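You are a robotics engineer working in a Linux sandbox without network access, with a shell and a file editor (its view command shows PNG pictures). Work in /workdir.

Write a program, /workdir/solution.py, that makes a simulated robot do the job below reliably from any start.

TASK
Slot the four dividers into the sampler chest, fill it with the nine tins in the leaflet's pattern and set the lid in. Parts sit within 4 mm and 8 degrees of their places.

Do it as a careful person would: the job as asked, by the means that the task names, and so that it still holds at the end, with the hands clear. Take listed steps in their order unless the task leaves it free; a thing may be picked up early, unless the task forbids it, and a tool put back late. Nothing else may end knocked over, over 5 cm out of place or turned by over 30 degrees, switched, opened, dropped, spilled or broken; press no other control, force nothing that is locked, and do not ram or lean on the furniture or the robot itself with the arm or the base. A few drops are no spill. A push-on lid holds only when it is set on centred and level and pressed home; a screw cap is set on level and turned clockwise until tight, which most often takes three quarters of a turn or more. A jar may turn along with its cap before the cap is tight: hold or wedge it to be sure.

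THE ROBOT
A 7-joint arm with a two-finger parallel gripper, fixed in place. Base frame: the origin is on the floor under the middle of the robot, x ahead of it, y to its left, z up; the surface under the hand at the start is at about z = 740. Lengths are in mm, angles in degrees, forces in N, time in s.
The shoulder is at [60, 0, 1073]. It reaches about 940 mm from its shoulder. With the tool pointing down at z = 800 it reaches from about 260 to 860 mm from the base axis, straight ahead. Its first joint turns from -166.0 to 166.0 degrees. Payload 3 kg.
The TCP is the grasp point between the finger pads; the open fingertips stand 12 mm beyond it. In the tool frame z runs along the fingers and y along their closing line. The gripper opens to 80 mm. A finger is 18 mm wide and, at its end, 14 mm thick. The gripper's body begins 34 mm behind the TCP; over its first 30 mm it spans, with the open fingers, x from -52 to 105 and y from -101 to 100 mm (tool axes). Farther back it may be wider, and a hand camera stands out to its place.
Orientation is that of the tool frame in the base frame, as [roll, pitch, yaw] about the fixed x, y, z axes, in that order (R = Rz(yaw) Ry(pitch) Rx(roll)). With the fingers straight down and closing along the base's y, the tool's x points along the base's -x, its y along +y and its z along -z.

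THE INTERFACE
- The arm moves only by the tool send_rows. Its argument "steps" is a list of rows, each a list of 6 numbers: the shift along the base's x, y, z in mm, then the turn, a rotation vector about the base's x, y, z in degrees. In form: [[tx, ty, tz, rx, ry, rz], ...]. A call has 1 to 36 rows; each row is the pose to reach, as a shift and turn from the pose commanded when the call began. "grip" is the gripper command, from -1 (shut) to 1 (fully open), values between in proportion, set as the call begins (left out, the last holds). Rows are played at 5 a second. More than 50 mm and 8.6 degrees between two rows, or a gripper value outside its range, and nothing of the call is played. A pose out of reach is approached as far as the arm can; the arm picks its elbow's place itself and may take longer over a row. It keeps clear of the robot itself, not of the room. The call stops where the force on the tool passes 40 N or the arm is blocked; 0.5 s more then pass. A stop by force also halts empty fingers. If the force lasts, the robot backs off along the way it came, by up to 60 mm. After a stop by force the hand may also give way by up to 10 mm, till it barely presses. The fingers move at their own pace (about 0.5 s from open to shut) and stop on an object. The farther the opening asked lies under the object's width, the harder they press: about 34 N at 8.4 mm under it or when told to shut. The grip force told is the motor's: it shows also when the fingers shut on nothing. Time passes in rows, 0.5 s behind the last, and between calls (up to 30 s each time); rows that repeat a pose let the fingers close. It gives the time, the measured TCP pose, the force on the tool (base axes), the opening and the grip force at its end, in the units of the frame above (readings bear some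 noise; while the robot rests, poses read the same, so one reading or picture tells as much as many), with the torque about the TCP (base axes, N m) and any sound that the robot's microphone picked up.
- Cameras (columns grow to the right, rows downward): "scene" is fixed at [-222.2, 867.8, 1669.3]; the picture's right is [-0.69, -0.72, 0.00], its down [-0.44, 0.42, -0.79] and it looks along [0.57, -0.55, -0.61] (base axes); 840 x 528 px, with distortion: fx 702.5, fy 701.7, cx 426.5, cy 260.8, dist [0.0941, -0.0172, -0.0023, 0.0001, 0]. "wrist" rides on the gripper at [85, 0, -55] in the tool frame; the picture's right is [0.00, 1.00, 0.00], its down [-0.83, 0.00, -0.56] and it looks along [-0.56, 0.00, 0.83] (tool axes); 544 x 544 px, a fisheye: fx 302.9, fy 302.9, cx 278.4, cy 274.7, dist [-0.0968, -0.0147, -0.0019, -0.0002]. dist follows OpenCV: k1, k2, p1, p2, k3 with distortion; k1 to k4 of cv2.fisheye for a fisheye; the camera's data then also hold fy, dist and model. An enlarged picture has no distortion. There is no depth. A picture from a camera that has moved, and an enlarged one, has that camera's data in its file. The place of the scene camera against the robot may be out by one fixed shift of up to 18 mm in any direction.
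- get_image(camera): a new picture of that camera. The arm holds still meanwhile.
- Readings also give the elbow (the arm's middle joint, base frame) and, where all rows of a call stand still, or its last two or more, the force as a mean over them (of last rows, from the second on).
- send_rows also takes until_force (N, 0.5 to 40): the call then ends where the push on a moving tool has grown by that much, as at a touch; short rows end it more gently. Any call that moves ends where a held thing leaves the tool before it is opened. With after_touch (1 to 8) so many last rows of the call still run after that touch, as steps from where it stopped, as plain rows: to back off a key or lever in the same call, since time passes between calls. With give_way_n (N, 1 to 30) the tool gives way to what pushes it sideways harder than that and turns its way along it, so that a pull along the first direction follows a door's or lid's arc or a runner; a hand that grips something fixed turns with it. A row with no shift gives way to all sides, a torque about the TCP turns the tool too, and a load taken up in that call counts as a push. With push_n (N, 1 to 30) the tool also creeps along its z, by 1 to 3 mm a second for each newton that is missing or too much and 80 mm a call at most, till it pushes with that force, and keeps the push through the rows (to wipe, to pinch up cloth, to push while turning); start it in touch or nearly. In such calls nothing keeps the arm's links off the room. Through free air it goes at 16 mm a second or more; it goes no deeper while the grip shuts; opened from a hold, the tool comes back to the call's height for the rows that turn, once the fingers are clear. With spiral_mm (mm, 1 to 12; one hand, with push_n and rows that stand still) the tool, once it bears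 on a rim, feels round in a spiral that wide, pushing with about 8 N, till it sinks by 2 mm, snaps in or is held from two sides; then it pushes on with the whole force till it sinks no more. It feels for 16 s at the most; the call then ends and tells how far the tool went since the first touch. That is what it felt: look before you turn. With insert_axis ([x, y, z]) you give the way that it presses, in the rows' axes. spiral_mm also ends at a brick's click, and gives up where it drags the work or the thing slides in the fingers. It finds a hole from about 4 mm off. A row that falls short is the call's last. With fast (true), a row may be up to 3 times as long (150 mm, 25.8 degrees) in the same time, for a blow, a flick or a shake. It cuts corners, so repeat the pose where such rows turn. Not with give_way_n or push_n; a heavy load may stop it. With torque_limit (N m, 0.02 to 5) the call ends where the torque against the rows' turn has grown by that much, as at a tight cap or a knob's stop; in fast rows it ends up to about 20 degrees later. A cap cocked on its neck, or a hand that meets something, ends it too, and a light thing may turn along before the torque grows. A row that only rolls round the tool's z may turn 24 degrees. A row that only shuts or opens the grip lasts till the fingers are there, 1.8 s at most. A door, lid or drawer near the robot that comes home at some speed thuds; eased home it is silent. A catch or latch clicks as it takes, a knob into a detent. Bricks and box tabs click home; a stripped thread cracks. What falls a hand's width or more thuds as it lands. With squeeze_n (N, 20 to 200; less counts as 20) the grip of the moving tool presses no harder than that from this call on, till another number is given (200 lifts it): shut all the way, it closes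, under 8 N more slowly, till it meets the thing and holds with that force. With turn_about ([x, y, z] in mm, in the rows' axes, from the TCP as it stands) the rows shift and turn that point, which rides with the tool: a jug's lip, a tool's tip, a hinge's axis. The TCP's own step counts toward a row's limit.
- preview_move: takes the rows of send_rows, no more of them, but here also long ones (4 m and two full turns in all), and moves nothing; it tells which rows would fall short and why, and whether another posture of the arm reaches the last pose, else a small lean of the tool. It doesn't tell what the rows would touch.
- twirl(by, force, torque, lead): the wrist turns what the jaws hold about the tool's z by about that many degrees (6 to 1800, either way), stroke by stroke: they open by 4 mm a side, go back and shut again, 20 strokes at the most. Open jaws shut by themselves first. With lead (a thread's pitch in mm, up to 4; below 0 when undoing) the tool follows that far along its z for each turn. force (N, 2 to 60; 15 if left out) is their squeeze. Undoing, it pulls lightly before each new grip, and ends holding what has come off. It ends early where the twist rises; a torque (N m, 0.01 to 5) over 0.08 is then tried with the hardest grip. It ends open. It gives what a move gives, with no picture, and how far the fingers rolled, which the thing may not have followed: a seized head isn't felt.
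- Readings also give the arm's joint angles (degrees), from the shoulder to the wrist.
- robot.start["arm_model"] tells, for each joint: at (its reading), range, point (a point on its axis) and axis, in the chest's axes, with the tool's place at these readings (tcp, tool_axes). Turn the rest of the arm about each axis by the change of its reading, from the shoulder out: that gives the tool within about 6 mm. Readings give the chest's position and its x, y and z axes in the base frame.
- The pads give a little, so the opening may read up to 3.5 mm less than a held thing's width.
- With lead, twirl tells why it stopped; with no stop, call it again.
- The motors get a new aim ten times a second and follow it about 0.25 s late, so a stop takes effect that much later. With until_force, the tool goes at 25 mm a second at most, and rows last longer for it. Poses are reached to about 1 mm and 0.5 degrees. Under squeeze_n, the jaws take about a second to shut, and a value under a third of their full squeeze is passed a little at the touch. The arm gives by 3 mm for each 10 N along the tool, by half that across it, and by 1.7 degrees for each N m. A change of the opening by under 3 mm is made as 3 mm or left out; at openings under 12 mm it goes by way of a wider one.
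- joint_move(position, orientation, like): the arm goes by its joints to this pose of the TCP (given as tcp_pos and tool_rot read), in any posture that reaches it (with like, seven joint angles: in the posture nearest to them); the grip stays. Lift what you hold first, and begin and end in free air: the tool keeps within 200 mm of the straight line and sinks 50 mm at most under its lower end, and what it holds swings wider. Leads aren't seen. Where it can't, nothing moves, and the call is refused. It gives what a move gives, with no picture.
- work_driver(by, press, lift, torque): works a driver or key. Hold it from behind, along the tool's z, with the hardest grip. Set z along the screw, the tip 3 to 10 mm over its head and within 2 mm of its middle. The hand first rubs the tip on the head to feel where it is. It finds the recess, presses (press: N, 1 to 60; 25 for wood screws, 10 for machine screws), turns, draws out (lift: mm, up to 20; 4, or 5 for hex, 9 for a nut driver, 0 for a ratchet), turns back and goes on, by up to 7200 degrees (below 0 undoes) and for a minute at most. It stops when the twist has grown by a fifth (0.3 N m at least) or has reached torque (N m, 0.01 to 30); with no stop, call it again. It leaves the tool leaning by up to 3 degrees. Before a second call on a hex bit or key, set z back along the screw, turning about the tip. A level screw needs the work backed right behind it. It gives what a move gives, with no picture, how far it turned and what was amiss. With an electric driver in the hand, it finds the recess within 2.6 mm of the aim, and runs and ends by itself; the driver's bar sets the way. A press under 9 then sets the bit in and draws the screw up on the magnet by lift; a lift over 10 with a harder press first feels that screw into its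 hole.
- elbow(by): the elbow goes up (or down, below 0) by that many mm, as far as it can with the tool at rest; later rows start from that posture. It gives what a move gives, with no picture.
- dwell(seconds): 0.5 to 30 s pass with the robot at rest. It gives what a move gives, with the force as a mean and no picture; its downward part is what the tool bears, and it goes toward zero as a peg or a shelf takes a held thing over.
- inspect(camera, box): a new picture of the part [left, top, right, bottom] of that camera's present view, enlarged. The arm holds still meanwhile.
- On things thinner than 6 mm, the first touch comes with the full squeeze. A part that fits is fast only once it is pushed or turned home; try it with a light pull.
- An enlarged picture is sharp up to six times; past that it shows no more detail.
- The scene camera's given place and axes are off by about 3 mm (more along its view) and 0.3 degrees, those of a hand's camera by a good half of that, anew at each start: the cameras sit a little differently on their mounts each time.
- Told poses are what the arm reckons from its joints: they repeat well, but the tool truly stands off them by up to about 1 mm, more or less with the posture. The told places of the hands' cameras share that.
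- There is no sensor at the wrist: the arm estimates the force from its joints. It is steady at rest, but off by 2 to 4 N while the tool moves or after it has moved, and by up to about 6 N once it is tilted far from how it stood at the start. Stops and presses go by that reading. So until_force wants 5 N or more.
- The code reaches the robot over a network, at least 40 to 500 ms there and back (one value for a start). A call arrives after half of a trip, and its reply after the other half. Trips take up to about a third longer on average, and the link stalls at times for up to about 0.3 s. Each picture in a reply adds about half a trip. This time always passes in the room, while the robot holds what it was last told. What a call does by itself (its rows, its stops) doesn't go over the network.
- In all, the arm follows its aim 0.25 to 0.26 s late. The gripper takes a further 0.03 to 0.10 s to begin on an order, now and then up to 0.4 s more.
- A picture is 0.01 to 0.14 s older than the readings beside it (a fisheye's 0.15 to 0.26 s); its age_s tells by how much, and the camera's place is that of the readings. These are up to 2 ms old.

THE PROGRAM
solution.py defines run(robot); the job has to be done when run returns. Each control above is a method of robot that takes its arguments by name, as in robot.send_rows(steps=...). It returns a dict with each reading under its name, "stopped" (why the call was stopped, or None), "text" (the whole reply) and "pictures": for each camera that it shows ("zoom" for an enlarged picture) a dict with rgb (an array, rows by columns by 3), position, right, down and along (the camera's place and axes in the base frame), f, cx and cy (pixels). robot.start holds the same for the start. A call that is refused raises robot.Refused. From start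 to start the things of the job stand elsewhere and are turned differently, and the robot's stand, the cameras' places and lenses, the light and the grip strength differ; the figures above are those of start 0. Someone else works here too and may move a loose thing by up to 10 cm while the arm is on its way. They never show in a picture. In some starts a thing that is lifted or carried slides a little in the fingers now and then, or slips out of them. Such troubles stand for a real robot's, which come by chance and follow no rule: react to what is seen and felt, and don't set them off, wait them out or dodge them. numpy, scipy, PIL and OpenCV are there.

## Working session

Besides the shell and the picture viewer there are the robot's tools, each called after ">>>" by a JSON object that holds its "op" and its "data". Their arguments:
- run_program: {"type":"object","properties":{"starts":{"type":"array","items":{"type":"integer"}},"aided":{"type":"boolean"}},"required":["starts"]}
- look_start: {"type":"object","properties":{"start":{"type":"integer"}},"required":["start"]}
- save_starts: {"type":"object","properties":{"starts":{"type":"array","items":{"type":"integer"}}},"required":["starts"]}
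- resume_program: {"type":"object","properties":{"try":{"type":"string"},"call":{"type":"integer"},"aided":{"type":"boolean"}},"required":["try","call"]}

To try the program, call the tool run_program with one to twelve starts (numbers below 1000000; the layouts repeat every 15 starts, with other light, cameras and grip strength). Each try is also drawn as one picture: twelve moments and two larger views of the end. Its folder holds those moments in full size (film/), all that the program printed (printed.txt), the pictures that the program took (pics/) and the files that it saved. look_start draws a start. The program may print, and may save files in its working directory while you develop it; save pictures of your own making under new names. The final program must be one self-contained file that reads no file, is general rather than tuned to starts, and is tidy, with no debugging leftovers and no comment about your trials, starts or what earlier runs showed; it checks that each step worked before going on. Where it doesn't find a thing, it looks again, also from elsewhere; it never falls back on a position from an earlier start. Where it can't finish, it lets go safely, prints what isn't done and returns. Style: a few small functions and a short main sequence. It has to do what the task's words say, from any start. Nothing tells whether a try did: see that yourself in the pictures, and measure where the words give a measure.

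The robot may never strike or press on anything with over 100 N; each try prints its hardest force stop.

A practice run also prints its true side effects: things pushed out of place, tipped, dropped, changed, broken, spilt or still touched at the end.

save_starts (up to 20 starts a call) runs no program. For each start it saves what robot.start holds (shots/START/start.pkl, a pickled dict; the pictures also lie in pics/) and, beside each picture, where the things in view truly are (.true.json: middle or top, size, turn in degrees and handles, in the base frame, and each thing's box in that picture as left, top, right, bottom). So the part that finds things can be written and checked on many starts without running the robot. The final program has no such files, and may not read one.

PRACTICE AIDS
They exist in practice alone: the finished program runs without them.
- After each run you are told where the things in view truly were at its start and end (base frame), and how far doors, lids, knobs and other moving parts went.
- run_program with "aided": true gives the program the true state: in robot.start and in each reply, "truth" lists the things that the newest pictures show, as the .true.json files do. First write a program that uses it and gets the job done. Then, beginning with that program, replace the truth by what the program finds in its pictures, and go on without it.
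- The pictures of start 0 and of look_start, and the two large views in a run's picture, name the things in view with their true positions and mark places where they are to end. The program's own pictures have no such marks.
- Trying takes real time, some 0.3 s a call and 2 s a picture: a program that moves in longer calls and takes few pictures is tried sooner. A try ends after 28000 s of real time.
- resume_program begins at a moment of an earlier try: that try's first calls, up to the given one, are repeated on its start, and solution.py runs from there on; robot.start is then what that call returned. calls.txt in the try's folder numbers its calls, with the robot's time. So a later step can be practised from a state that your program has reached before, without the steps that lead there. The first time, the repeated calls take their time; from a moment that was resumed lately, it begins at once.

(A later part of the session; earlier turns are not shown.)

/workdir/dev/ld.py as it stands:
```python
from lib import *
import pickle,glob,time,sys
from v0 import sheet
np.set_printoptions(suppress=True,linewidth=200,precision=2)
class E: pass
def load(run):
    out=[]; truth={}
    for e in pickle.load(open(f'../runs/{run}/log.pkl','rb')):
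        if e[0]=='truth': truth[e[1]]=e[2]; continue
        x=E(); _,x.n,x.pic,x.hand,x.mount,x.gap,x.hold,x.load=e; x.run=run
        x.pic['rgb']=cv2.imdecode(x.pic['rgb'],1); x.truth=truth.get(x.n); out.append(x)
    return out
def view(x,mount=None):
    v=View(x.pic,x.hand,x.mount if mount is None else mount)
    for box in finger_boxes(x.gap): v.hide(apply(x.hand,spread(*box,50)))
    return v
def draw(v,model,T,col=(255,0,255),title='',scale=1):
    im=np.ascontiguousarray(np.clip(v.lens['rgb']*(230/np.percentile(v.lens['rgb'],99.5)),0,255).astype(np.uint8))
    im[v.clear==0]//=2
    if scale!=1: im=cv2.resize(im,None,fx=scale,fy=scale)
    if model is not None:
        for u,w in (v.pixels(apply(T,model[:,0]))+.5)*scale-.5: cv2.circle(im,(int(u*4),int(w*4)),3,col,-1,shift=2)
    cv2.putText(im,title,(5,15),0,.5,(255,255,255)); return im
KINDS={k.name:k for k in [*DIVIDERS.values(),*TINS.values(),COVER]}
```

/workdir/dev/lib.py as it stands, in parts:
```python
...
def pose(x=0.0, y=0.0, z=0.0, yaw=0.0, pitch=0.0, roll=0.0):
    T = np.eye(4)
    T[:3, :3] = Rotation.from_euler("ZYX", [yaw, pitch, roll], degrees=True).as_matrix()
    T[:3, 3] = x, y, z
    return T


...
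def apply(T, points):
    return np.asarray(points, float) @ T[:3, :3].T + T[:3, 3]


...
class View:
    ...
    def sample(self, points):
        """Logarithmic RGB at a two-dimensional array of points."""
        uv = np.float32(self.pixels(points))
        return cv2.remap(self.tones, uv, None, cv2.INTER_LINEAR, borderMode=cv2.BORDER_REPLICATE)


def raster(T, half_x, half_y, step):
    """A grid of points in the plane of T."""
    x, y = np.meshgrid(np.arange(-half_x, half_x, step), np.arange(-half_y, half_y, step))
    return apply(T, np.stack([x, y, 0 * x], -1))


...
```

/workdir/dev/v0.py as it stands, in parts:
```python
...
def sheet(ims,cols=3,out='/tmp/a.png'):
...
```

>>> {"op": "run_program", "data": {"starts": [31,32,33,34,35,36], "aided": true}}

```text
start 31: the program ran to its end; ended at 230 s after 101 calls; force stops 0; side effects: none; picture: runs/007_start31/film.png
truly, at the start (base frame, mm): sampler chest middle [535.0, 615.0, 776.0], turned -149.0 degrees; long divider middle [204.0, 700.0, 774.0], turned -35.0 degrees; short divider middle [158.0, 634.0, 774.0], turned -35.0 degrees; long divider middle [227.0, 733.0, 774.0], turned -35.0 degrees; short divider middle [181.0, 667.0, 774.0], turned -35.0 degrees; sampler tin middle [708.0, 370.0, 769.0], turned -23.0 degrees; sampler tin middle [628.0, 315.0, 769.0], turned -134.0 degrees; sampler tin middle [605.0, 435.0, 769.0], turned 95.0 degrees; sampler tin middle [661.0, 479.0, 769.0], turned 131.0 degrees; sampler tin middle [484.0, 299.0, 769.0], turned 20.0 degrees; sampler tin middle [757.0, 497.0, 769.0], turned -52.0 degrees; sampler tin middle [411.0, 403.0, 769.0], turned -139.0 degrees; sampler tin middle [566.0, 230.0, 769.0], turned 174.0 degrees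; sampler tin middle [363.0, 530.0, 769.0], turned 20.0 degrees; chest lid middle [380.0, 803.0, 755.0], turned 179.0 degrees; divider stand middle [193.0, 683.0, 751.0], turned -35.0 degrees
truly, at the end (base frame, mm): sampler chest middle [535.0, 616.0, 776.0], turned -149.0 degrees; long divider middle [523.0, 636.0, 771.0], turned -149.0 degrees; short divider middle [511.0, 601.0, 771.0], turned -59.0 degrees; long divider middle [547.0, 596.0, 771.0], turned -149.0 degrees; short divider middle [181.0, 667.0, 774.0], turned -35.0 degrees; sampler tin middle [708.0, 370.0, 769.0], turned -23.0 degrees; sampler tin middle [628.0, 315.0, 769.0], turned -134.0 degrees; sampler tin middle [605.0, 435.0, 769.0], turned 95.0 degrees; sampler tin middle [661.0, 479.0, 769.0], turned 131.0 degrees; sampler tin middle [484.0, 299.0, 769.0], turned 20.0 degrees; sampler tin middle [757.0, 497.0, 769.0], turned -52.0 degrees; sampler tin middle [411.0, 403.0, 769.0], turned -139.0 degrees; sampler tin middle [566.0, 230.0, 769.0], turned 174.0 degrees; sampler tin middle [363.0, 530.0, 769.0], turned 20.0 degrees; chest lid middle [380.0, 803.0, 755.0], turned 179.0 degrees
short divider: no grip takes a short divider to its place
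short divider: no grip takes a short divider to its place
short divider: no grip takes a short divider to its place
short divider: no grip takes a short divider to its place
short divider: no grip takes a short divider to its place
Not finished: the short divider could not be put in; 3 of 14 parts are in.

start 32: the program ran to its end; ended at 422 s after 258 calls; force stops 0; side effects: chest lid is still touched; picture: runs/007_start32/film.png
truly, at the start (base frame, mm): sampler chest middle [408.0, 613.0, 776.0], turned -171.0 degrees; long divider middle [81.0, 659.0, 774.0], turned -43.0 degrees; short divider middle [26.0, 600.0, 774.0], turned -43.0 degrees; long divider middle [108.0, 688.0, 774.0], turned -43.0 degrees; short divider middle [54.0, 630.0, 774.0], turned -43.0 degrees; sampler tin middle [453.0, 274.0, 769.0], turned 6.0 degrees; sampler tin middle [266.0, 474.0, 769.0], turned -119.0 degrees; sampler tin middle [455.0, 413.0, 769.0], turned 172.0 degrees; sampler tin middle [672.0, 218.0, 769.0], turned 176.0 degrees; sampler tin middle [360.0, 256.0, 769.0], turned -116.0 degrees; sampler tin middle [550.0, 164.0, 769.0], turned -176.0 degrees; sampler tin middle [582.0, 317.0, 769.0], turned -61.0 degrees; sampler tin middle [566.0, 467.0, 769.0], turned -40.0 degrees; sampler tin middle [316.0, 356.0, 769.0], turned -139.0 degrees; chest lid middle [261.0, 826.0, 755.0], turned 132.0 degrees; divider stand middle [67.0, 644.0, 751.0], turned -43.0 degrees
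truly, at the end (base frame, mm): sampler chest middle [411.0, 613.0, 776.0], turned -171.0 degrees; long divider middle [408.0, 636.0, 771.0], turned -171.0 degrees; short divider middle [383.0, 609.0, 771.0], turned -81.0 degrees; long divider middle [415.0, 590.0, 771.0], turned -171.0 degrees; short divider middle [440.0, 618.0, 771.0], turned -81.0 degrees; sampler tin middle [347.0, 651.0, 774.0], turned 10.0 degrees; sampler tin middle [467.0, 622.0, 774.0], turned -169.0 degrees; sampler tin middle [364.0, 560.0, 774.0], turned -171.0 degrees; sampler tin middle [403.0, 661.0, 774.0], turned -171.0 degrees; sampler tin middle [476.0, 577.0, 774.0], turned -171.0 degrees; sampler tin middle [355.0, 604.0, 774.0], turned -169.0 degrees; sampler tin middle [461.0, 670.0, 774.0], turned 9.0 degrees; sampler tin middle [419.0, 569.0, 774.0], turned 9.0 degrees; sampler tin middle [411.0, 614.0, 774.0], turned -170.0 degrees; chest lid middle [412.0, 612.0, 930.0], turned 9.0 degrees; leaflet middle [583.0, 801.0, 873.0], turned -46.0 degrees
lid: the chest is not where it stood
Not finished: the chest is not where it stood; 13 of 14 parts are in.

start 33: the program ran to its end; ended at 498 s after 254 calls; force stops 0; side effects: none; picture: runs/007_start33/film.png
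truly, at the start (base frame, mm): sampler chest middle [417.0, 472.0, 776.0], turned -45.0 degrees; long divider middle [146.0, 612.0, 774.0], turned -16.0 degrees; short divider middle [124.0, 535.0, 774.0], turned -16.0 degrees; long divider middle [157.0, 651.0, 774.0], turned -16.0 degrees; short divider middle [135.0, 573.0, 774.0], turned -16.0 degrees; sampler tin middle [792.0, 351.0, 769.0], turned 69.0 degrees; sampler tin middle [644.0, 466.0, 769.0], turned 137.0 degrees; sampler tin middle [536.0, 281.0, 769.0], turned -41.0 degrees; sampler tin middle [687.0, 275.0, 769.0], turned 81.0 degrees; sampler tin middle [485.0, 330.0, 769.0], turned 34.0 degrees; sampler tin middle [488.0, 144.0, 769.0], turned 95.0 degrees; sampler tin middle [550.0, 385.0, 769.0], turned -94.0 degrees; sampler tin middle [267.0, 454.0, 769.0], turned 130.0 degrees; sampler tin middle [523.0, 563.0, 769.0], turned -107.0 degrees; chest lid middle [293.0, 742.0, 755.0], turned 141.0 degrees; divider stand middle [140.0, 593.0, 751.0], turned -16.0 degrees
truly, at the end (base frame, mm): sampler chest middle [417.0, 472.0, 776.0], turned -45.0 degrees; long divider middle [434.0, 488.0, 771.0], turned -45.0 degrees; short divider middle [397.0, 492.0, 771.0], turned -135.0 degrees; long divider middle [401.0, 455.0, 771.0], turned -45.0 degrees; short divider middle [437.0, 452.0, 771.0], turned -135.0 degrees; sampler tin middle [792.0, 351.0, 769.0], turned 69.0 degrees; sampler tin middle [451.0, 505.0, 774.0], turned 135.0 degrees; sampler tin middle [491.0, 465.0, 774.0], turned 135.0 degrees; sampler tin middle [378.0, 512.0, 774.0], turned 133.0 degrees; sampler tin middle [419.0, 472.0, 774.0], turned -45.0 degrees; sampler tin middle [542.0, 155.0, 760.0], turned 103.0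 degrees; sampler tin middle [550.0, 385.0, 769.0], turned -94.0 degrees; sampler tin middle [267.0, 454.0, 769.0], turned 130.0 degrees; sampler tin middle [409.0, 546.0, 774.0], turned -45.0 degrees; chest lid middle [293.0, 742.0, 755.0], turned 141.0 degrees
red tin: the red tin left the fingers
red tin: the red tin is not where it stood
red tin: the red tin is not where it stood
red tin: the red tin is not where it stood
red tin: the red tin is not where it stood
red tin: the red tin is not where it stood
red tin: the red tin is not where it stood
Not finished: the red tin could not be put in; 9 of 14 parts are in.

start 34: the program ran to its end; ended at 93 s after 53 calls; force stops 0; side effects: chest long is still touched; picture: runs/007_start34/film.png
truly, at the start (base frame, mm): sampler chest middle [391.0, 502.0, 776.0], turned -40.0 degrees; long divider middle [95.0, 661.0, 774.0], turned -36.0 degrees; short divider middle [48.0, 596.0, 774.0], turned -36.0 degrees; long divider middle [119.0, 693.0, 774.0], turned -36.0 degrees; short divider middle [72.0, 628.0, 774.0], turned -36.0 degrees; sampler tin middle [587.0, 470.0, 769.0], turned 171.0 degrees; sampler tin middle [331.0, 363.0, 769.0], turned 117.0 degrees; sampler tin middle [744.0, 328.0, 769.0], turned 120.0 degrees; sampler tin middle [535.0, 405.0, 769.0], turned 166.0 degrees; sampler tin middle [657.0, 419.0, 769.0], turned -180.0 degrees; sampler tin middle [515.0, 210.0, 769.0], turned -16.0 degrees; sampler tin middle [230.0, 453.0, 769.0], turned 29.0 degrees; sampler tin middle [687.0, 163.0, 769.0], turned 19.0 degrees; sampler tin middle [482.0, 665.0, 769.0], turned -107.0 degrees; chest lid middle [272.0, 755.0, 755.0], turned 82.0 degrees
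truly, at the end (base frame, mm): sampler chest middle [399.0, 494.0, 776.0], turned -40.0 degrees; long divider middle [414.0, 506.0, 900.0], turned -52.0 degrees; short divider middle [35.0, 605.0, 774.0], turned -48.0 degrees; long divider middle [126.0, 685.0, 774.0], turned -48.0 degrees; short divider middle [64.0, 635.0, 774.0], turned -49.0 degrees; sampler tin middle [587.0, 470.0, 769.0], turned 171.0 degrees; sampler tin middle [331.0, 363.0, 769.0], turned 117.0 degrees; sampler tin middle [744.0, 328.0, 769.0], turned 120.0 degrees; sampler tin middle [535.0, 405.0, 769.0], turned 166.0 degrees; sampler tin middle [657.0, 419.0, 769.0], turned -180.0 degrees; sampler tin middle [515.0, 210.0, 769.0], turned -16.0 degrees; sampler tin middle [230.0, 453.0, 769.0], turned 29.0 degrees; sampler tin middle [687.0, 163.0, 769.0], turned 19.0 degrees; sampler tin middle [482.0, 665.0, 769.0], turned -107.0 degrees; chest lid middle [272.0, 755.0, 755.0], turned 82.0 degrees; leaflet middle [599.0, 781.0, 873.0], turned -44.0 degrees
long divider: the long divider catches on its way in
Not finished: the long divider catches on its way in; 0 of 14 parts are in.

start 35: the program ran to its end; ended at 464 s after 254 calls; force stops 0; side effects: chest lid is still touched; picture: runs/007_start35/film.png
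truly, at the start (base frame, mm): sampler chest middle [508.0, 407.0, 776.0], turned -154.0 degrees; long divider middle [176.0, 533.0, 774.0], turned -33.0 degrees; short divider middle [132.0, 466.0, 774.0], turned -33.0 degrees; long divider middle [197.0, 566.0, 774.0], turned -33.0 degrees; short divider middle [154.0, 499.0, 774.0], turned -33.0 degrees; sampler tin middle [629.0, 169.0, 769.0], turned 69.0 degrees; sampler tin middle [547.0, 207.0, 769.0], turned -55.0 degrees; sampler tin middle [779.0, 63.0, 769.0], turned 158.0 degrees; sampler tin middle [572.0, 30.0, 769.0], turned -145.0 degrees; sampler tin middle [793.0, 261.0, 769.0], turned -146.0 degrees; sampler tin middle [487.0, 80.0, 769.0], turned -47.0 degrees; sampler tin middle [326.0, 267.0, 769.0], turned -100.0 degrees; sampler tin middle [445.0, 234.0, 769.0], turned 3.0 degrees; sampler tin middle [655.0, 273.0, 769.0], turned 118.0 degrees; chest lid middle [401.0, 701.0, 755.0], turned 9.0 degrees; divider stand middle [165.0, 516.0, 751.0], turned -33.0 degrees
truly, at the end (base frame, mm): sampler chest middle [508.0, 406.0, 776.0], turned -154.0 degrees; long divider middle [498.0, 427.0, 771.0], turned -154.0 degrees; short divider middle [483.0, 394.0, 771.0], turned -64.0 degrees; long divider middle [518.0, 386.0, 771.0], turned -154.0 degrees; short divider middle [533.0, 419.0, 771.0], turned -64.0 degrees; sampler tin middle [508.0, 407.0, 774.0], turned -154.0 degrees; sampler tin middle [561.0, 432.0, 774.0], turned -154.0 degrees; sampler tin middle [540.0, 472.0, 774.0], turned -155.0 degrees; sampler tin middle [488.0, 449.0, 774.0], turned 25.0 degrees; sampler tin middle [581.0, 389.0, 774.0], turned -154.0 degrees; sampler tin middle [457.0, 380.0, 774.0], turned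 26.0 degrees; sampler tin middle [480.0, 341.0, 774.0], turned -154.0 degrees; sampler tin middle [528.0, 366.0, 774.0], turned 26.0 degrees; sampler tin middle [437.0, 424.0, 774.0], turned 26.0 degrees; chest lid middle [507.0, 406.0, 931.0], turned 26.0 degrees; leaflet middle [748.0, 573.0, 873.0], turned -46.0 degrees
lid: the chest is not where it stood
Not finished: the chest is not where it stood; 13 of 14 parts are in.

start 36: the program ran to its end; ended at 299 s after 141 calls; force stops 0; side effects: none; picture: runs/007_start36/film.png
truly, at the start (base frame, mm): sampler chest middle [601.0, -383.0, 776.0], turned 123.0 degrees; long divider middle [737.0, -133.0, 774.0], turned -106.0 degrees; short divider middle [661.0, -110.0, 774.0], turned -106.0 degrees; long divider middle [776.0, -144.0, 774.0], turned -106.0 degrees; short divider middle [699.0, -122.0, 774.0], turned -106.0 degrees; sampler tin middle [474.0, -243.0, 769.0], turned -163.0 degrees; sampler tin middle [577.0, -181.0, 769.0], turned -117.0 degrees; sampler tin middle [402.0, -318.0, 769.0], turned -36.0 degrees; sampler tin middle [218.0, -546.0, 769.0], turned 96.0 degrees; sampler tin middle [605.0, -680.0, 769.0], turned 156.0 degrees; sampler tin middle [321.0, -470.0, 769.0], turned 16.0 degrees; sampler tin middle [410.0, -426.0, 769.0], turned -135.0 degrees; sampler tin middle [299.0, -582.0, 769.0], turned -165.0 degrees; sampler tin middle [448.0, -643.0, 769.0], turned -42.0 degrees; chest lid middle [856.0, -280.0, 755.0], turned -44.0 degrees; divider stand middle [718.0, -127.0, 751.0], turned -106.0 degrees
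truly, at the end (base frame, mm): sampler chest middle [601.0, -383.0, 776.0], turned 123.0 degrees; long divider middle [736.0, -234.0, 757.0], turned -107.0 degrees; short divider middle [664.0, -112.0, 774.0], turned -106.0 degrees; long divider middle [620.0, -371.0, 771.0], turned 123.0 degrees; short divider middle [705.0, -124.0, 774.0], turned -106.0 degrees; sampler tin middle [474.0, -243.0, 769.0], turned -163.0 degrees; sampler tin middle [577.0, -181.0, 769.0], turned -117.0 degrees; sampler tin middle [402.0, -318.0, 769.0], turned -36.0 degrees; sampler tin middle [218.0, -546.0, 769.0], turned 96.0 degrees; sampler tin middle [605.0, -680.0, 769.0], turned 156.0 degrees; sampler tin middle [321.0, -470.0, 769.0], turned 16.0 degrees; sampler tin middle [410.0, -426.0, 769.0], turned -135.0 degrees; sampler tin middle [299.0, -582.0, 769.0], turned -165.0 degrees; sampler tin middle [448.0, -643.0, 769.0], turned -42.0 degrees; chest lid middle [856.0, -280.0, 755.0], turned -44.0 degrees
long divider: the long divider left the fingers
long divider: the long divider is not where it stood
long divider: the fingers shut to 24.7 mm on the long divider
long divider: the long divider is not where it stood
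long divider: the rack is not to be seen
long divider: the rack is not to be seen
long divider: the rack is not to be seen
long divider: the rack is not to be seen
Not finished: the long divider could not be put in; 1 of 14 parts are in.
```

```bash
cd /workdir; for r in 33 36; do echo == $r; grep -n -B14 -A3 "left the fingers" runs/007_start$r/trace.txt | head -24 | cut -c1-330; done; echo == 34; sed -n '/^install/,$p' runs/007_start34/trace.txt | cut -c1-200 | head -50; grep -h "hold \[" runs/007_start3[1-6]/trace.txt | awk '{print}' | grep -vE " (5[789]|6[01])\.[0-9]* " | head -40
```

```text
== 33
267-  #134 t257.7 12rows {'until_force': 10} -> [489.2, 466.1, 816.1] [-179.9, 0.3, -44.9] F [0.6, -1.3, 3.0] gap 0.0 stopped in row 12: the force on the tool changed by as much as was asked; the commanded pose now lies on the row's line, as far along as the tool got [('stopped in row 12', "the force on the tool changed by as mu
268-  #135 t258.9 2rows {} -> [488.6, 465.3, 843.4] [180.0, 0.3, -44.9] F [0.5, -0.6, 0.4] gap 0.0  
269-    press_home = True
270-install red tin [-56.5   0.    5.    0.    0.    0. ]
271-pick_up red tin[491.23 144.18 740.    96.     0.     0.  ] [ 0.  0. 58.  0.  0.  0.]
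272-  #136 t262.3 12rows {'grip': 0.55} -> [491.1, 143.3, 843.5] [-180.0, 0.1, -84.1] F [-0.8, -0.9, 0.7] gap 61.8  
273-  #137 inspect [171, 171, 384, 370]
274-    match = [487.66 145.25 740.    94.     0.     0.  ] 0.90
275-    fit = [487.4  145.42 740.    95.22   0.     0.  ] 0.77
276-    locate = [487.4  145.42 740.    95.22   0.     0.  ]
277-  #138 t263.8 1rows {} -> [487.5, 145.5, 832.1] [-180.0, 0.0, -84.6] F [-0.4, -0.9, 1.5] gap 61.8  
278-  #139 t266.0 7rows {'until_force': 10} -> [487.2, 145.2, 798.1] [179.9, 0.1, -84.6] F [0.5, -0.5, 1.7] gap 61.8  
279-  #140 t267.8 1rows {'grip': -1.0} -> [487.1, 145.3, 798.3] [179.9, 0.1, -84.6] F [0.4, -0.3, 1.6] gap 39.2  
280-  #141 t269.8 7rows {} -> [487.5, 144.9, 881.4] [179.9, 0.1, -84.6] F [-0.8, -0.4, 0.3] gap 0.0 stopped in row 7: the held thing left the tool; the commanded pose is now the measured one [('stopped in row 7', 'the held thing left the tool; the commanded pose is now the measured one')]
281:  pick_up MISHAP the red tin left the fingers
282-survey
283-  #142 t272.4 9rows {'grip': 1} -> [529.2, 225.1, 1150.1] [-179.7, 0.1, -139.5] F [0.0, 0.1, 0.7] gap 80.0  
284-  #143 get_image 
== 36
54-pick_up long divider[ 735.22 -134.23  748.   -106.49    0.      0.  ] [  0.   0.  48. 180.   0.   0.]
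55-  #17 t36.4 11rows {'grip': -0.375} -> [735.1, -134.1, 844.0] [179.9, -0.1, -106.4] F [-0.4, 1.6, 0.0] gap 25.2  
56-  #18 get_image 
57-    match = [ 737.84 -132.4   748.   -106.49    0.      0.  ] 0.74
58-    fit = [ 737.76 -132.63  748.   -106.23    0.      0.  ] 0.60
59-    locate = [ 737.76 -132.63  748.   -106.23    0.      0.  ]
60-  #19 t38.0 1rows {} -> [737.8, -132.9, 831.9] [179.9, -0.1, -106.3] F [0.1, 2.1, 0.1] gap 25.2  
61-  #20 t40.4 8rows {'until_force': 10} -> [737.8, -132.6, 795.9] [180.0, -0.1, -106.3] F [-1.3, 2.4, 1.9] gap 25.2  
62-  #21 t41.5 1rows {'grip': -1.0} -> [737.8, -132.3, 796.0] [180.0, -0.1, -106.3] F [-1.0, 2.1, 1.9] gap 2.6  
63-  #22 t43.5 6rows {} -> [737.5, -133.1, 879.5] [179.9, -0.1, -106.3] F [0.1, 2.4, -0.3] gap 2.6  
64-    pick_up = True
65-lower_into [  0.    23.25   5.   180.     0.     0.  ]
66-track_chest [ 620.82 -370.9   793.    -57.67    0.1     0.  ]
67-  #23 t45.2 19rows {} -> [713.0, -201.6, 885.4] [179.9, 0.2, -139.9] F [-0.3, 1.4, 1.8] gap 0.0 stopped in row 5: the held thing left the tool; the commanded pose is now the measured one [('stopped in row 5', 'the held thing left the tool; the commanded pose is now the measured one')]
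68:  track_chest MISHAP the long divider left the fingers
69:  lower_into MISHAP the long divider left the fingers
70-survey
71-  #24 t50.0 20rows {'grip': 1} -> [266.7, -476.7, 1150.7] [179.8, 0.1, 128.6] F [0.2, 2.0, 0.3] gap 80.1  
72-  #25 get_image 
== 34
install long divider [ 0.   23.25  5.    0.    0.    0.  ]
pick_up long divider[ 92.77 657.72 748.   -36.19   0.     0.  ] [  0.   0.  48. 180.   0.   0.]
  #17 t37.5 14rows {'grip': -0.375} -> [92.4, 657.9, 844.2] [179.9, 0.0, -36.2] F [0.1, 0.3, -1.3] gap 25.2  
  #18 get_image 
    match = [ 94.94 659.84 748.   -48.19   0.     0.  ] 0.58
    fit = [ 95.02 659.32 748.   -48.23   0.     0.  ] 0.55
    locate = [ 95.02 659.32 748.   -48.23   0.     0.  ]
    pick_up = False
pick_up long divider[ 95.02 659.32 748.   -48.23   0.     0.  ] [  0.   0.  48. 180.   0.   0.]
  #19 t39.9 3rows {'grip': -0.375} -> [95.4, 659.7, 844.0] [179.8, 0.1, -48.3] F [-0.9, -0.6, 0.4] gap 25.2  
  #20 get_image 
    match = [ 94.73 660.4  748.   -48.23   0.     0.  ] 0.61
    fit = [ 94.74 660.   748.   -48.21   0.     0.  ] 0.71
    locate = [ 94.74 660.   748.   -48.21   0.     0.  ]
  #21 t41.7 1rows {} -> [95.2, 659.9, 832.3] [179.9, 0.0, -48.2] F [-1.9, -0.2, 2.2] gap 25.2  
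  #22 t44.2 8rows {'until_force': 10} -> [94.7, 660.5, 796.3] [179.9, 0.0, -48.2] F [0.4, 0.4, 1.9] gap 25.2  
  #23 t45.7 1rows {'grip': -1.0} -> [94.8, 660.3, 796.3] [179.8, 0.0, -48.2] F [0.1, 0.7, 2.3] gap 2.4  
  #24 t47.8 6rows {} -> [95.0, 659.9, 879.8] [179.8, 0.0, -48.2] F [-0.5, 1.4, 0.0] gap 2.4  
    pick_up = True
lower_into [-0.   23.25  5.    0.    0.    0.  ]
track_chest [408.6  515.73 793.3  128.37   0.     0.2 ]
  #25 t50.9 11rows {} -> [390.6, 500.5, 899.7] [179.9, 0.0, -51.7] F [-1.4, -0.6, -0.4] gap 2.4  
  #26 get_image 
    fit = [390.62 501.86 740.   -51.67   0.     0.  ] 0.94
  #27 t52.8 2rows {} -> [409.0, 515.7, 880.3] [179.9, 0.0, -51.8] F [-0.6, 0.0, 0.0] gap 2.4  
check_hold
  #28 inspect [192, 89, 345, 409]
    fit = [408.98 515.46 832.   -51.81   0.     0.1 ] 0.33
    hold [  -0.18    0.25   48.3  -179.99    0.      0.2 ]
  #29 t54.8 1rows {} -> [408.6, 515.8, 870.9] [179.9, 0.0, -51.7] F [-0.2, -0.2, 0.0] gap 2.4  
  #30 t58.2 27rows {'until_force': 10} -> [407.9, 516.6, 842.2] [-180.0, -0.4, -51.9] F [-0.6, 0.6, 2.4] gap 2.4 stopped in row 13: the force on the tool changed by as much as was asked; the commanded
  #31 t59.7 3rows {} -> [408.7, 516.3, 880.7] [179.6, 0.0, -51.4] F [-0.9, 1.2, 1.7] gap 2.4  
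track_chest [408.77 516.15 793.3  128.36  -0.     0.2 ]
  #32 t61.1 2rows {} -> [390.4, 501.2, 900.0] [-179.9, 0.1, -51.9] F [-0.1, -0.7, 0.7] gap 2.4  
  #33 get_image 
    fit = [390.76 501.38 740.   -51.9    0.     0.  ] 0.80
  #34 t63.1 2rows {} -> [408.3, 515.9, 879.7] [-179.9, 0.0, -51.8] F [-1.2, 0.8, 0.3] gap 2.4  
check_hold
  #35 inspect [192, 89, 346, 409]
    fit = [408.42 515.76 831.4  -51.81   0.     0.3 ] 0.25
    hold [  -0.18    0.25   48.3  -179.99    0.      0.2 ]
  #36 t64.9 1rows {} -> [408.7, 516.2, 870.7] [-179.8, 0.0, -51.9] F [-0.5, 1.5, 2.1] gap 2.4  
  #37 t68.7 27rows {'until_force': 10} -> [408.6, 516.6, 841.3] [-179.7, -0.3, -52.1] F [-1.6, -0.1, 3.7] gap 2.4 stopped in row 14: the force on the tool changed by as much as was asked; the commande
  #38 t70.2 3rows {} -> [409.0, 516.2, 881.1] [179.9, 0.0, -52.1] F [-1.7, 1.2, 0.6] gap 2.4  
track_chest [408.95 516.08 793.3  128.24  -0.     0.2 ]
  #39 t71.6 2rows {} -> [391.1, 500.9, 899.2] [179.5, 0.4, -51.6] F [-0.6, 3.0, -1.2] gap 2.4  
  #40 get_image 
    fit = [391.14 500.46 740.   -51.89   0.     0.  ] 0.78
  #41 t73.6 2rows {} -> [409.0, 514.7, 879.5] [179.5, 0.3, -51.6] F [-2.0, 0.3, -0.1] gap 2.4  
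check_hold
    hold [   0.71   -0.62   47.9  -179.75    0.     -0.  ]
    hold [ -0.95   0.21  48.2  179.93   0.1   -0.2 ]
    hold [  0.13   0.18  47.7  179.9   -0.     0.  ]
    hold [  -1.1    -0.16   48.2  -179.99    0.      0.3 ]
    hold [ -1.35   0.06  48.   179.91  -0.2    0.3 ]
    hold [   0.84   -0.08   47.3  -179.94    0.2    -0.1 ]
    hold [  0.8    0.25  48.3  179.9    0.    -0.1 ]
    hold [ -0.06  -0.44  56.69 -90.02  -1.35   0.1 ]
    hold [  -0.83    0.17   47.8  -179.87    0.1    -0.1 ]
    hold [ -0.2    0.81  48.6  179.99   0.    -0.1 ]
    hold [  -0.25    0.01   47.8  -179.81    0.     -0.3 ]
    hold [  -0.3     0.31   48.   -179.87   -0.      0.  ]
    hold [  -0.18    0.25   48.3  -179.99    0.      0.2 ]
    hold [  -0.18    0.25   48.3  -179.99    0.      0.2 ]
    hold [   0.91   -1.3    48.31 -179.96   -0.      0.2 ]
    hold [  1.85  -1.4   48.31 180.     0.     0.2 ]
    hold [   1.16    0.48   48.8  -179.71    0.1     0.  ]
    hold [  -0.29    0.48   48.1  -179.75    0.2    -0.1 ]
    hold [   0.36    0.62   48.   -179.82   -0.      0.3 ]
    hold [   0.72    0.29   47.9  -179.8     0.1     0.1 ]
    hold [  0.46  -0.06  54.8  179.87   0.2   -0.1 ]
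```

View /workdir/runs/007_start36/film.png

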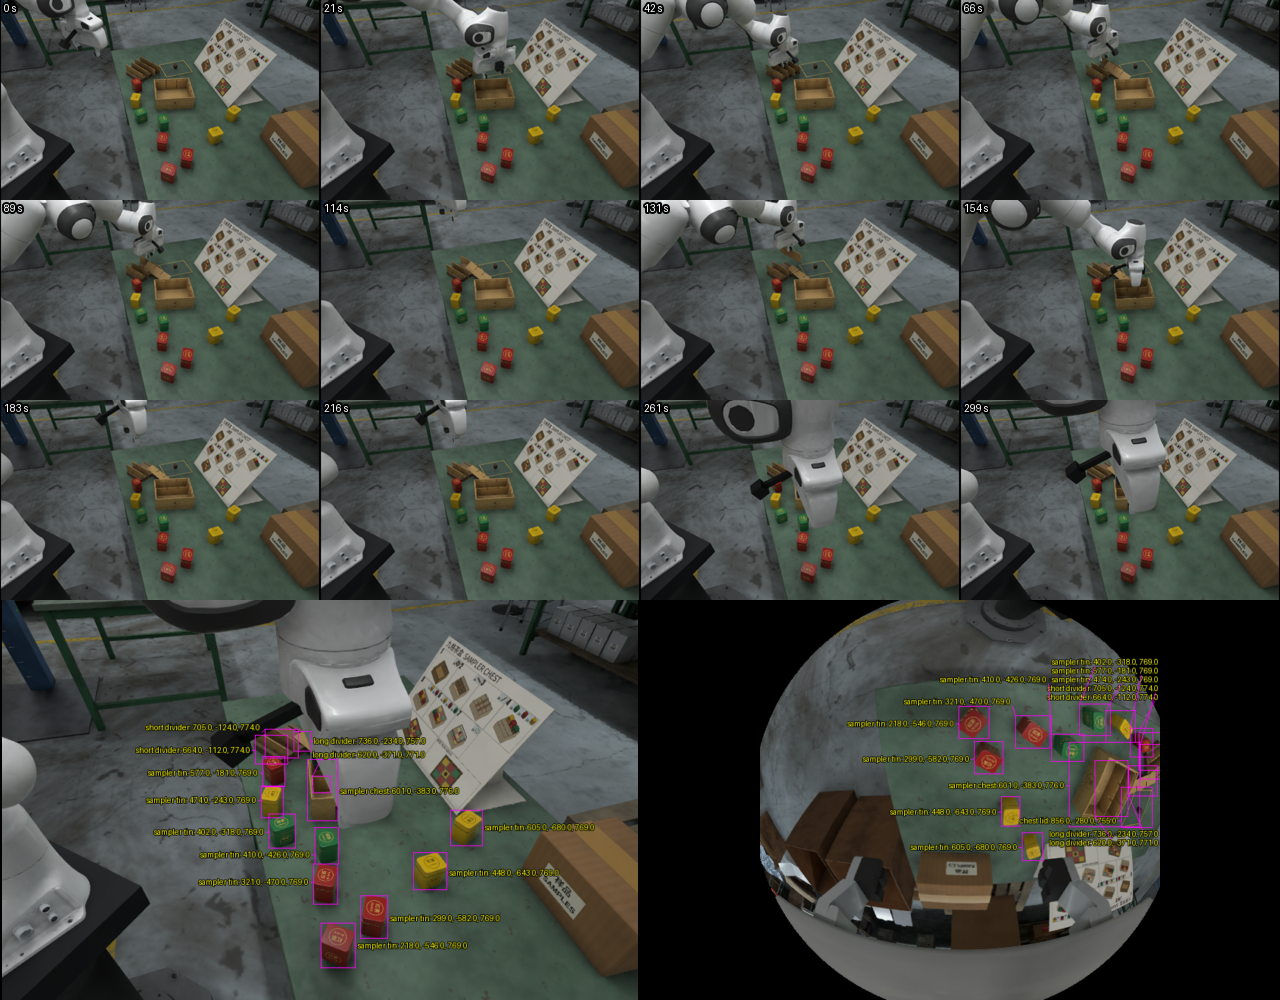

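View /workdir/runs/007_start34/film.png

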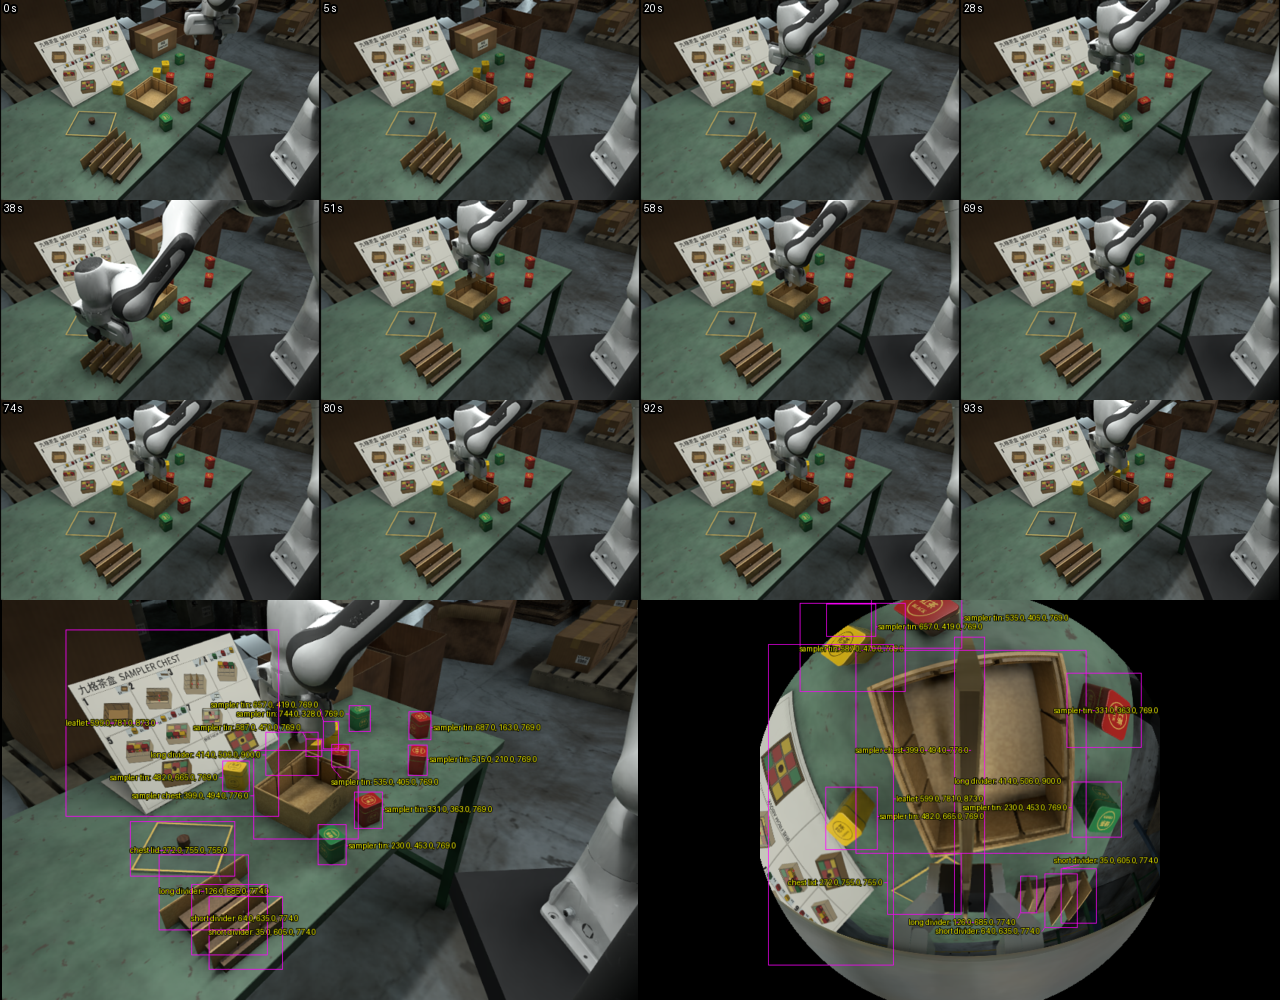

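```bash
cd /workdir/dev; cat > slides.py <<'EOF'
from ld import *
import os
NAME=lambda n:'sampler tin' if 'tin' in n else 'chest lid' if n=='lid' else n
for d in sorted(glob.glob(f'../runs/{sys.argv[1]}*')):
    run=os.path.basename(d); last=None; n=0; chest=None
    for x in load(run):
        for t in x.truth or []:
            if t['name']=='sampler chest':
                c=np.r_[t['centre'][:2],t['yaw']]
                if chest is not None and np.abs(c-chest).max()>3: print(run,x.n,'chest moved',chest,c)
                chest=c
        if not x.load: last=None; continue
        k=KINDS[x.load]
        if last is None: h0=x.hold; n+=1; last=np.zeros(4)
        ts=[t for t in x.truth or [] if t['name']==NAME(x.load)]
        if not ts: continue
        t=min(ts,key=lambda t:np.linalg.norm(x.hand[:3,3]-t['centre']))
        e=apply(np.linalg.inv(x.hand),t['centre'])-apply(np.linalg.inv(h0),(0,0,k.size[2]/2))
        e=np.r_[e,t['tilt']]
        if np.abs(e-last).max()>2.3 and np.abs(e).max()<60: print(run,x.n,x.load,'shift in hand',e.round(1)); last=e
    print(run,n,'holds')
EOF
python3 slides.py 00[67]; sed -n '/^install/,$p' ../runs/007_start34/trace.txt | cut -c1-170 | tail -n +50 | head -30; cat > t16.py <<'EOF'
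from ld import *
ims=[]
for x in load('007_start34'):
    if x.n in (26,28,42,47): ims.append(draw(view(x),KINDS[x.load].model,x.hand@np.linalg.inv(x.hold),title=str(x.n)))
for x in load('007_start32')[-2:]: ims.append(draw(view(x),None,None,title=str(x.n)))
sheet(ims,3)
for r,n in (('007_start33',149),('007_start36',31)):
    print([t for x in load(r) if x.n==n for t in x.truth if t['tilt']>3])
EOF
python3 t16.py; tail -25 ../runs/007_start32/trace.txt | cut -c1-150
```

```text
006_start30 5 holds
006_start37 14 holds
007_start31 3 holds
007_start32 14 holds
007_start33 126 green tin shift in hand [-2.4  0.  -0.3  0. ]
007_start33 9 holds
007_start34 33 chest moved [391. 502. -40.] [396. 498. -40.]
007_start34 33 long divider shift in hand [-2.6 -0.   0.3  7. ]
007_start34 1 holds
007_start35 14 holds
007_start36 65 long divider shift in hand [-0.9 -2.4 -4.8  0. ]
007_start36 1 holds
check_hold
  #42 inspect [192, 89, 345, 409]
    fit = [409.1  516.26 831.19 -51.64   0.3   -0.3 ] 0.65
    hold [   0.91   -1.3    48.31 -179.96   -0.      0.2 ]
  #43 t75.3 1rows {} -> [408.8, 513.6, 870.4] [179.5, 0.4, -51.6] F [-1.0, 0.1, 1.5] gap 2.4  
  #44 t78.9 27rows {'until_force': 10} -> [408.6, 513.8, 841.2] [179.8, -0.1, -51.7] F [-1.1, 0.5, 2.6] gap 2.4 stopped in row 13: the force on the tool changed by as muc
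  #45 t80.4 3rows {} -> [408.6, 513.5, 880.2] [179.8, 0.0, -51.6] F [-1.2, 1.0, -0.1] gap 2.4  
track_chest [408.69 513.78 793.31 128.21  -0.     0.2 ]
  #46 t81.8 2rows {} -> [390.9, 500.8, 899.5] [179.8, 0.0, -51.6] F [-2.5, 1.6, 0.4] gap 2.4  
  #47 get_image 
    fit = [392.21 499.22 740.   -51.94   0.     0.  ] 0.79
  #48 t83.8 2rows {} -> [410.8, 511.8, 879.9] [179.7, 0.3, -52.0] F [-2.3, -0.1, 1.7] gap 2.4  
check_hold
  #49 inspect [183, 93, 338, 406]
    fit = [410.54 514.27 831.6  -52.     0.3   -0.1 ] 0.70
    hold [  1.85  -1.4   48.31 180.     0.     0.2 ]
  #50 t85.6 1rows {} -> [410.5, 510.8, 870.0] [179.7, 0.3, -52.0] F [0.2, 0.9, 0.9] gap 2.4  
  #51 t89.9 27rows {'until_force': 10} -> [410.7, 511.7, 831.4] [179.8, -0.1, -52.0] F [-0.3, -0.4, 1.3] gap 2.4 stopped in row 16: the force on the tool changed by as mu
  #52 t91.7 4rows {} -> [410.9, 510.7, 880.1] [179.8, -0.1, -52.1] F [-0.8, 1.8, 0.1] gap 2.4  
  lower_into MISHAP the long divider catches on its way in
  install MISHAP the long divider catches on its way in
  #53 t93.2 3rows {} -> [410.8, 510.5, 920.5] [179.8, -0.1, -52.1] F [-1.9, 0.4, -0.2] gap 2.4  
[{'name': 'sampler tin', 'centre': [542.0, 155.0, 760.0], 'size': [50.0, 40.0, 58.0], 'yaw': 103.0, 'tilt': 90, 'foot_top_z': [740.0, 780.0]}]
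[{'name': 'long divider', 'centre': [734.0, -217.0, 772.0], 'size': [173.0, 3.0, 52.0], 'yaw': -103.0, 'tilt': 52, 'foot_top_z': [739.0, 805.0]}, {'name': 'long divider', 'centre': [777.0, -144.0, 774.0], 'size': [173.0, 3.0, 52.0], 'yaw': -106.0, 'tilt': 5, 'foot_top_z': [748.0, 800.0]}]
    fit = [262.1  822.87 740.   132.23   0.     0.  ] 0.48
    locate = [262.1  822.87 740.   132.23   0.     0.  ]
  #248 t407.1 1rows {} -> [261.9, 823.0, 834.6] [-180.0, -30.1, 72.0] F [0.6, -0.7, 2.7] gap 46.5  
  #249 t410.7 15rows {'until_force': 10} -> [261.9, 822.9, 764.0] [-180.0, -30.1, 72.0] F [-0.9, -2.1, 2.9] gap 46.5  
  #250 t411.7 1rows {'grip': -1.0} -> [261.7, 823.0, 764.4] [-180.0, -30.2, 72.4] F [-0.8, -2.1, 2.3] gap 24.4  
  #251 t413.7 7rows {} -> [262.2, 822.7, 856.6] [179.9, -30.1, 72.3] F [-0.1, -1.0, -0.7] gap 24.4  
    pick_up = True
lower_into [-0.  0. 66.  0.  0.  0.]
track_chest [411.69 612.21 830.4  129.49  30.2   -0.  ]
  #252 t417.9 18rows {} -> [411.2, 611.6, 899.6] [-180.0, -30.3, -50.3] F [-1.5, -1.3, -1.3] gap 24.4  
  #253 get_image 
    fit = [411.36 611.94 740.     9.32   0.     0.  ] 0.00
    match = [526.12 657.21 740.    43.32   0.     0.  ] 0.09
  #254 t419.1 2rows {} -> [411.3, 611.6, 899.4] [-180.0, -30.3, -50.3] F [-1.5, -1.3, -1.3] gap 24.4  
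  #255 get_image 
    fit = [411.36 611.94 740.     9.32   0.     0.  ] 0.00
    match = [526.12 657.21 740.    43.32   0.     0.  ] 0.09
  #256 t420.4 2rows {} -> [411.3, 611.6, 899.4] [-180.0, -30.3, -50.3] F [-1.6, -1.5, -1.2] gap 24.4  
  #257 get_image 
    fit = [411.36 611.94 740.     9.32   0.     0.  ] 0.00
    match = [526.12 657.21 740.    43.32   0.     0.  ] 0.09
  track_chest MISHAP the chest is not where it stood
  lower_into MISHAP the chest is not where it stood
  install MISHAP the chest is not where it stood
  #258 t421.9 3rows {} -> [411.1, 612.1, 940.3] [179.9, -30.3, -50.7] F [1.7, -0.9, -1.1] gap 24.4  
```

View /tmp/a.png

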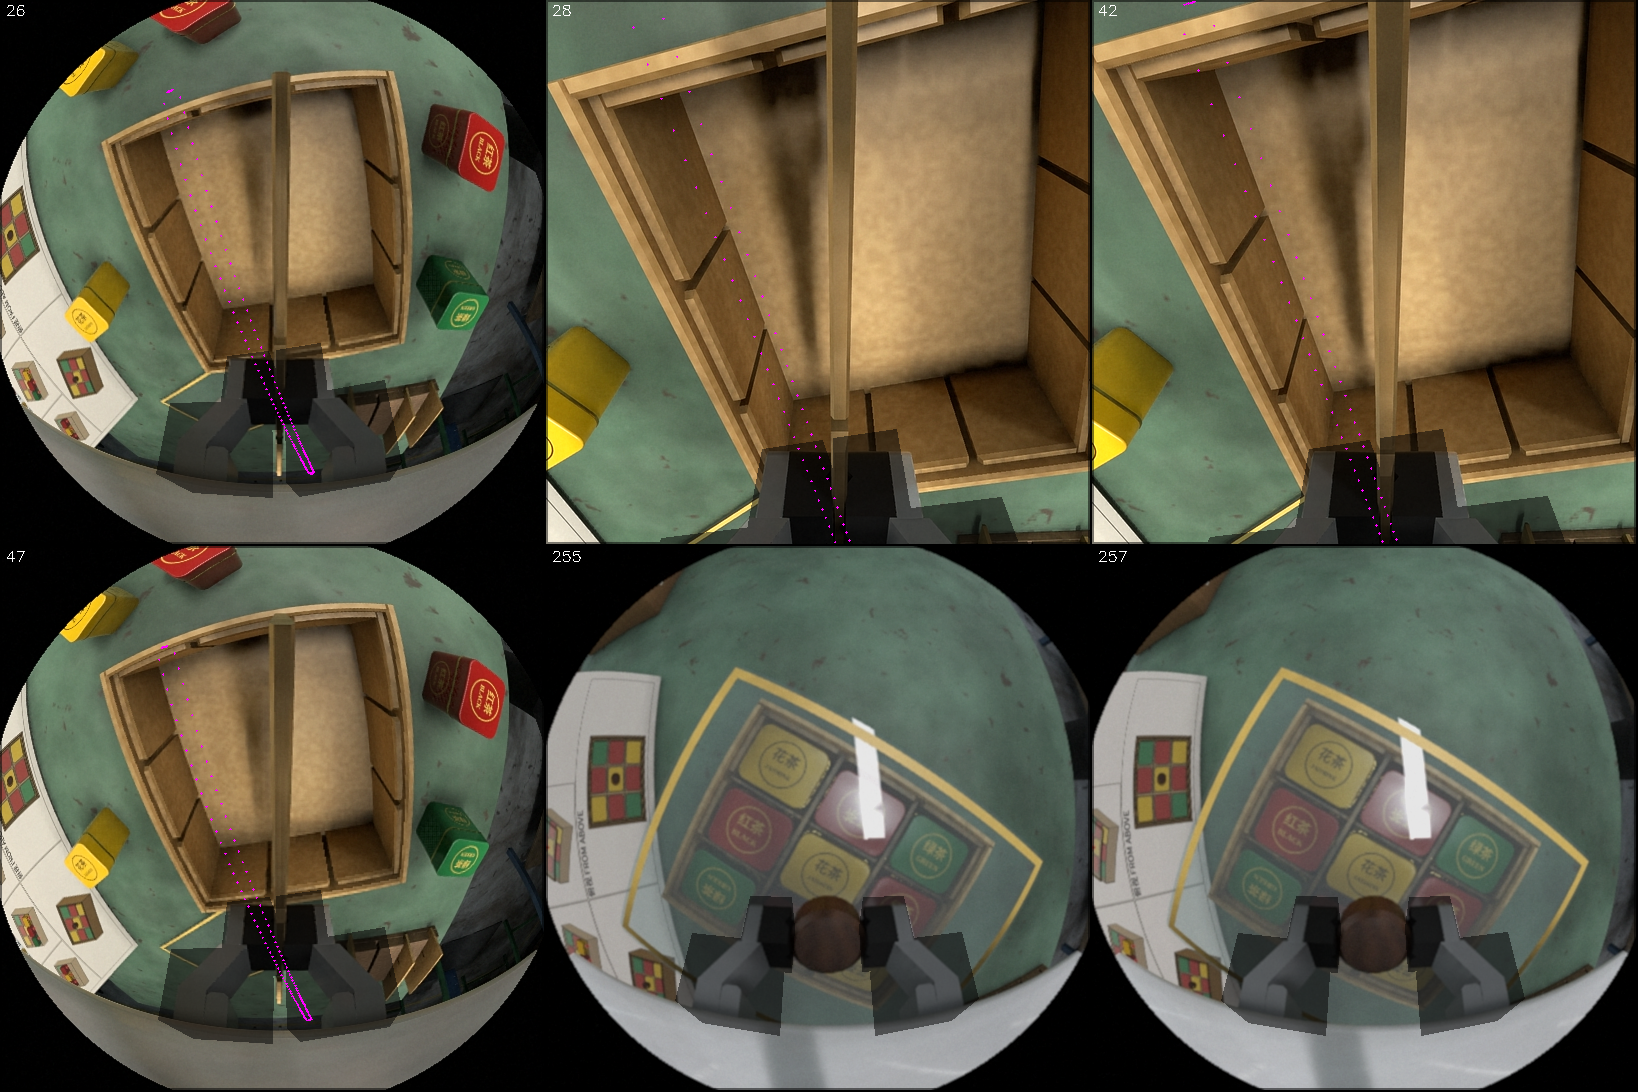

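```bash
cd /workdir; sed -n '/^calibrate/,/^install/p' runs/007_start34/trace.txt | cut -c1-150; grep -h mount runs/00[67]*/trace.txt; cd dev; cat > t17.py <<'EOF'
from ld import *
ims=[]
for r,ns in (('007_start33',(143,145)),('007_start36',(25,27,29,31))):
    for x in load(r):
        if x.n in ns:
            t=[t for t in x.truth if t['tilt']>10]
            if not t: continue
            v=view(x); im=np.clip(np.exp(v.sample(raster(pose(*t[0]['centre']),130,130,.5)))-8,0,255).astype(np.uint8); ims.append(im)
sheet(ims,3)
EOF
python3 t17.py
```

```text
calibrate
  #9 t19.8 15rows {} -> [387.6, 501.0, 900.0] [-179.9, 0.0, 147.1] F [-2.0, 0.6, 1.9] gap 80.0  
  #10 get_image 
  #11 t24.0 13rows {} -> [387.0, 501.7, 900.1] [-179.8, 0.0, -123.2] F [-0.6, 1.8, 1.1] gap 80.0  
  #12 get_image 
  #13 t28.3 14rows {} -> [387.3, 501.2, 899.8] [179.9, -0.1, -33.3] F [-0.4, 1.0, 0.2] gap 80.0  
  #14 get_image 
  #15 t32.7 14rows {} -> [387.1, 502.0, 900.2] [179.9, 0.0, 56.9] F [-2.9, 2.0, 0.2] gap 80.0  
  #16 get_image 
    match = [391.14 500.85 740.   -41.49   0.     0.  ] 0.30
    fit = [390.29 501.01 740.   -51.64   0.     0.  ] 0.84
    mount [  5.26  16.49  -3.1  -12.03   0.09  -0.02]
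install long divider [ 0.   23.25  5.    0.    0.    0.  ]
    mount [-1.75 -1.45  2.15  0.05 -0.01  0.21]
    mount [-1.41  1.56  4.73  0.02  0.21 -0.16]
    mount [ 0.42  0.17 -0.9   0.04  0.1   0.08]
    mount [-0.26 -0.92 -0.03 -0.03  0.26 -0.04]
    mount [-1.01  2.03  1.83 -0.03  0.08  0.01]
    mount [  5.26  16.49  -3.1  -12.03   0.09  -0.02]
    mount [-0.08  0.98  1.27 -0.03  0.14  0.1 ]
    mount [ 0.29  0.96 -0.64  0.02  0.04  0.04]
```

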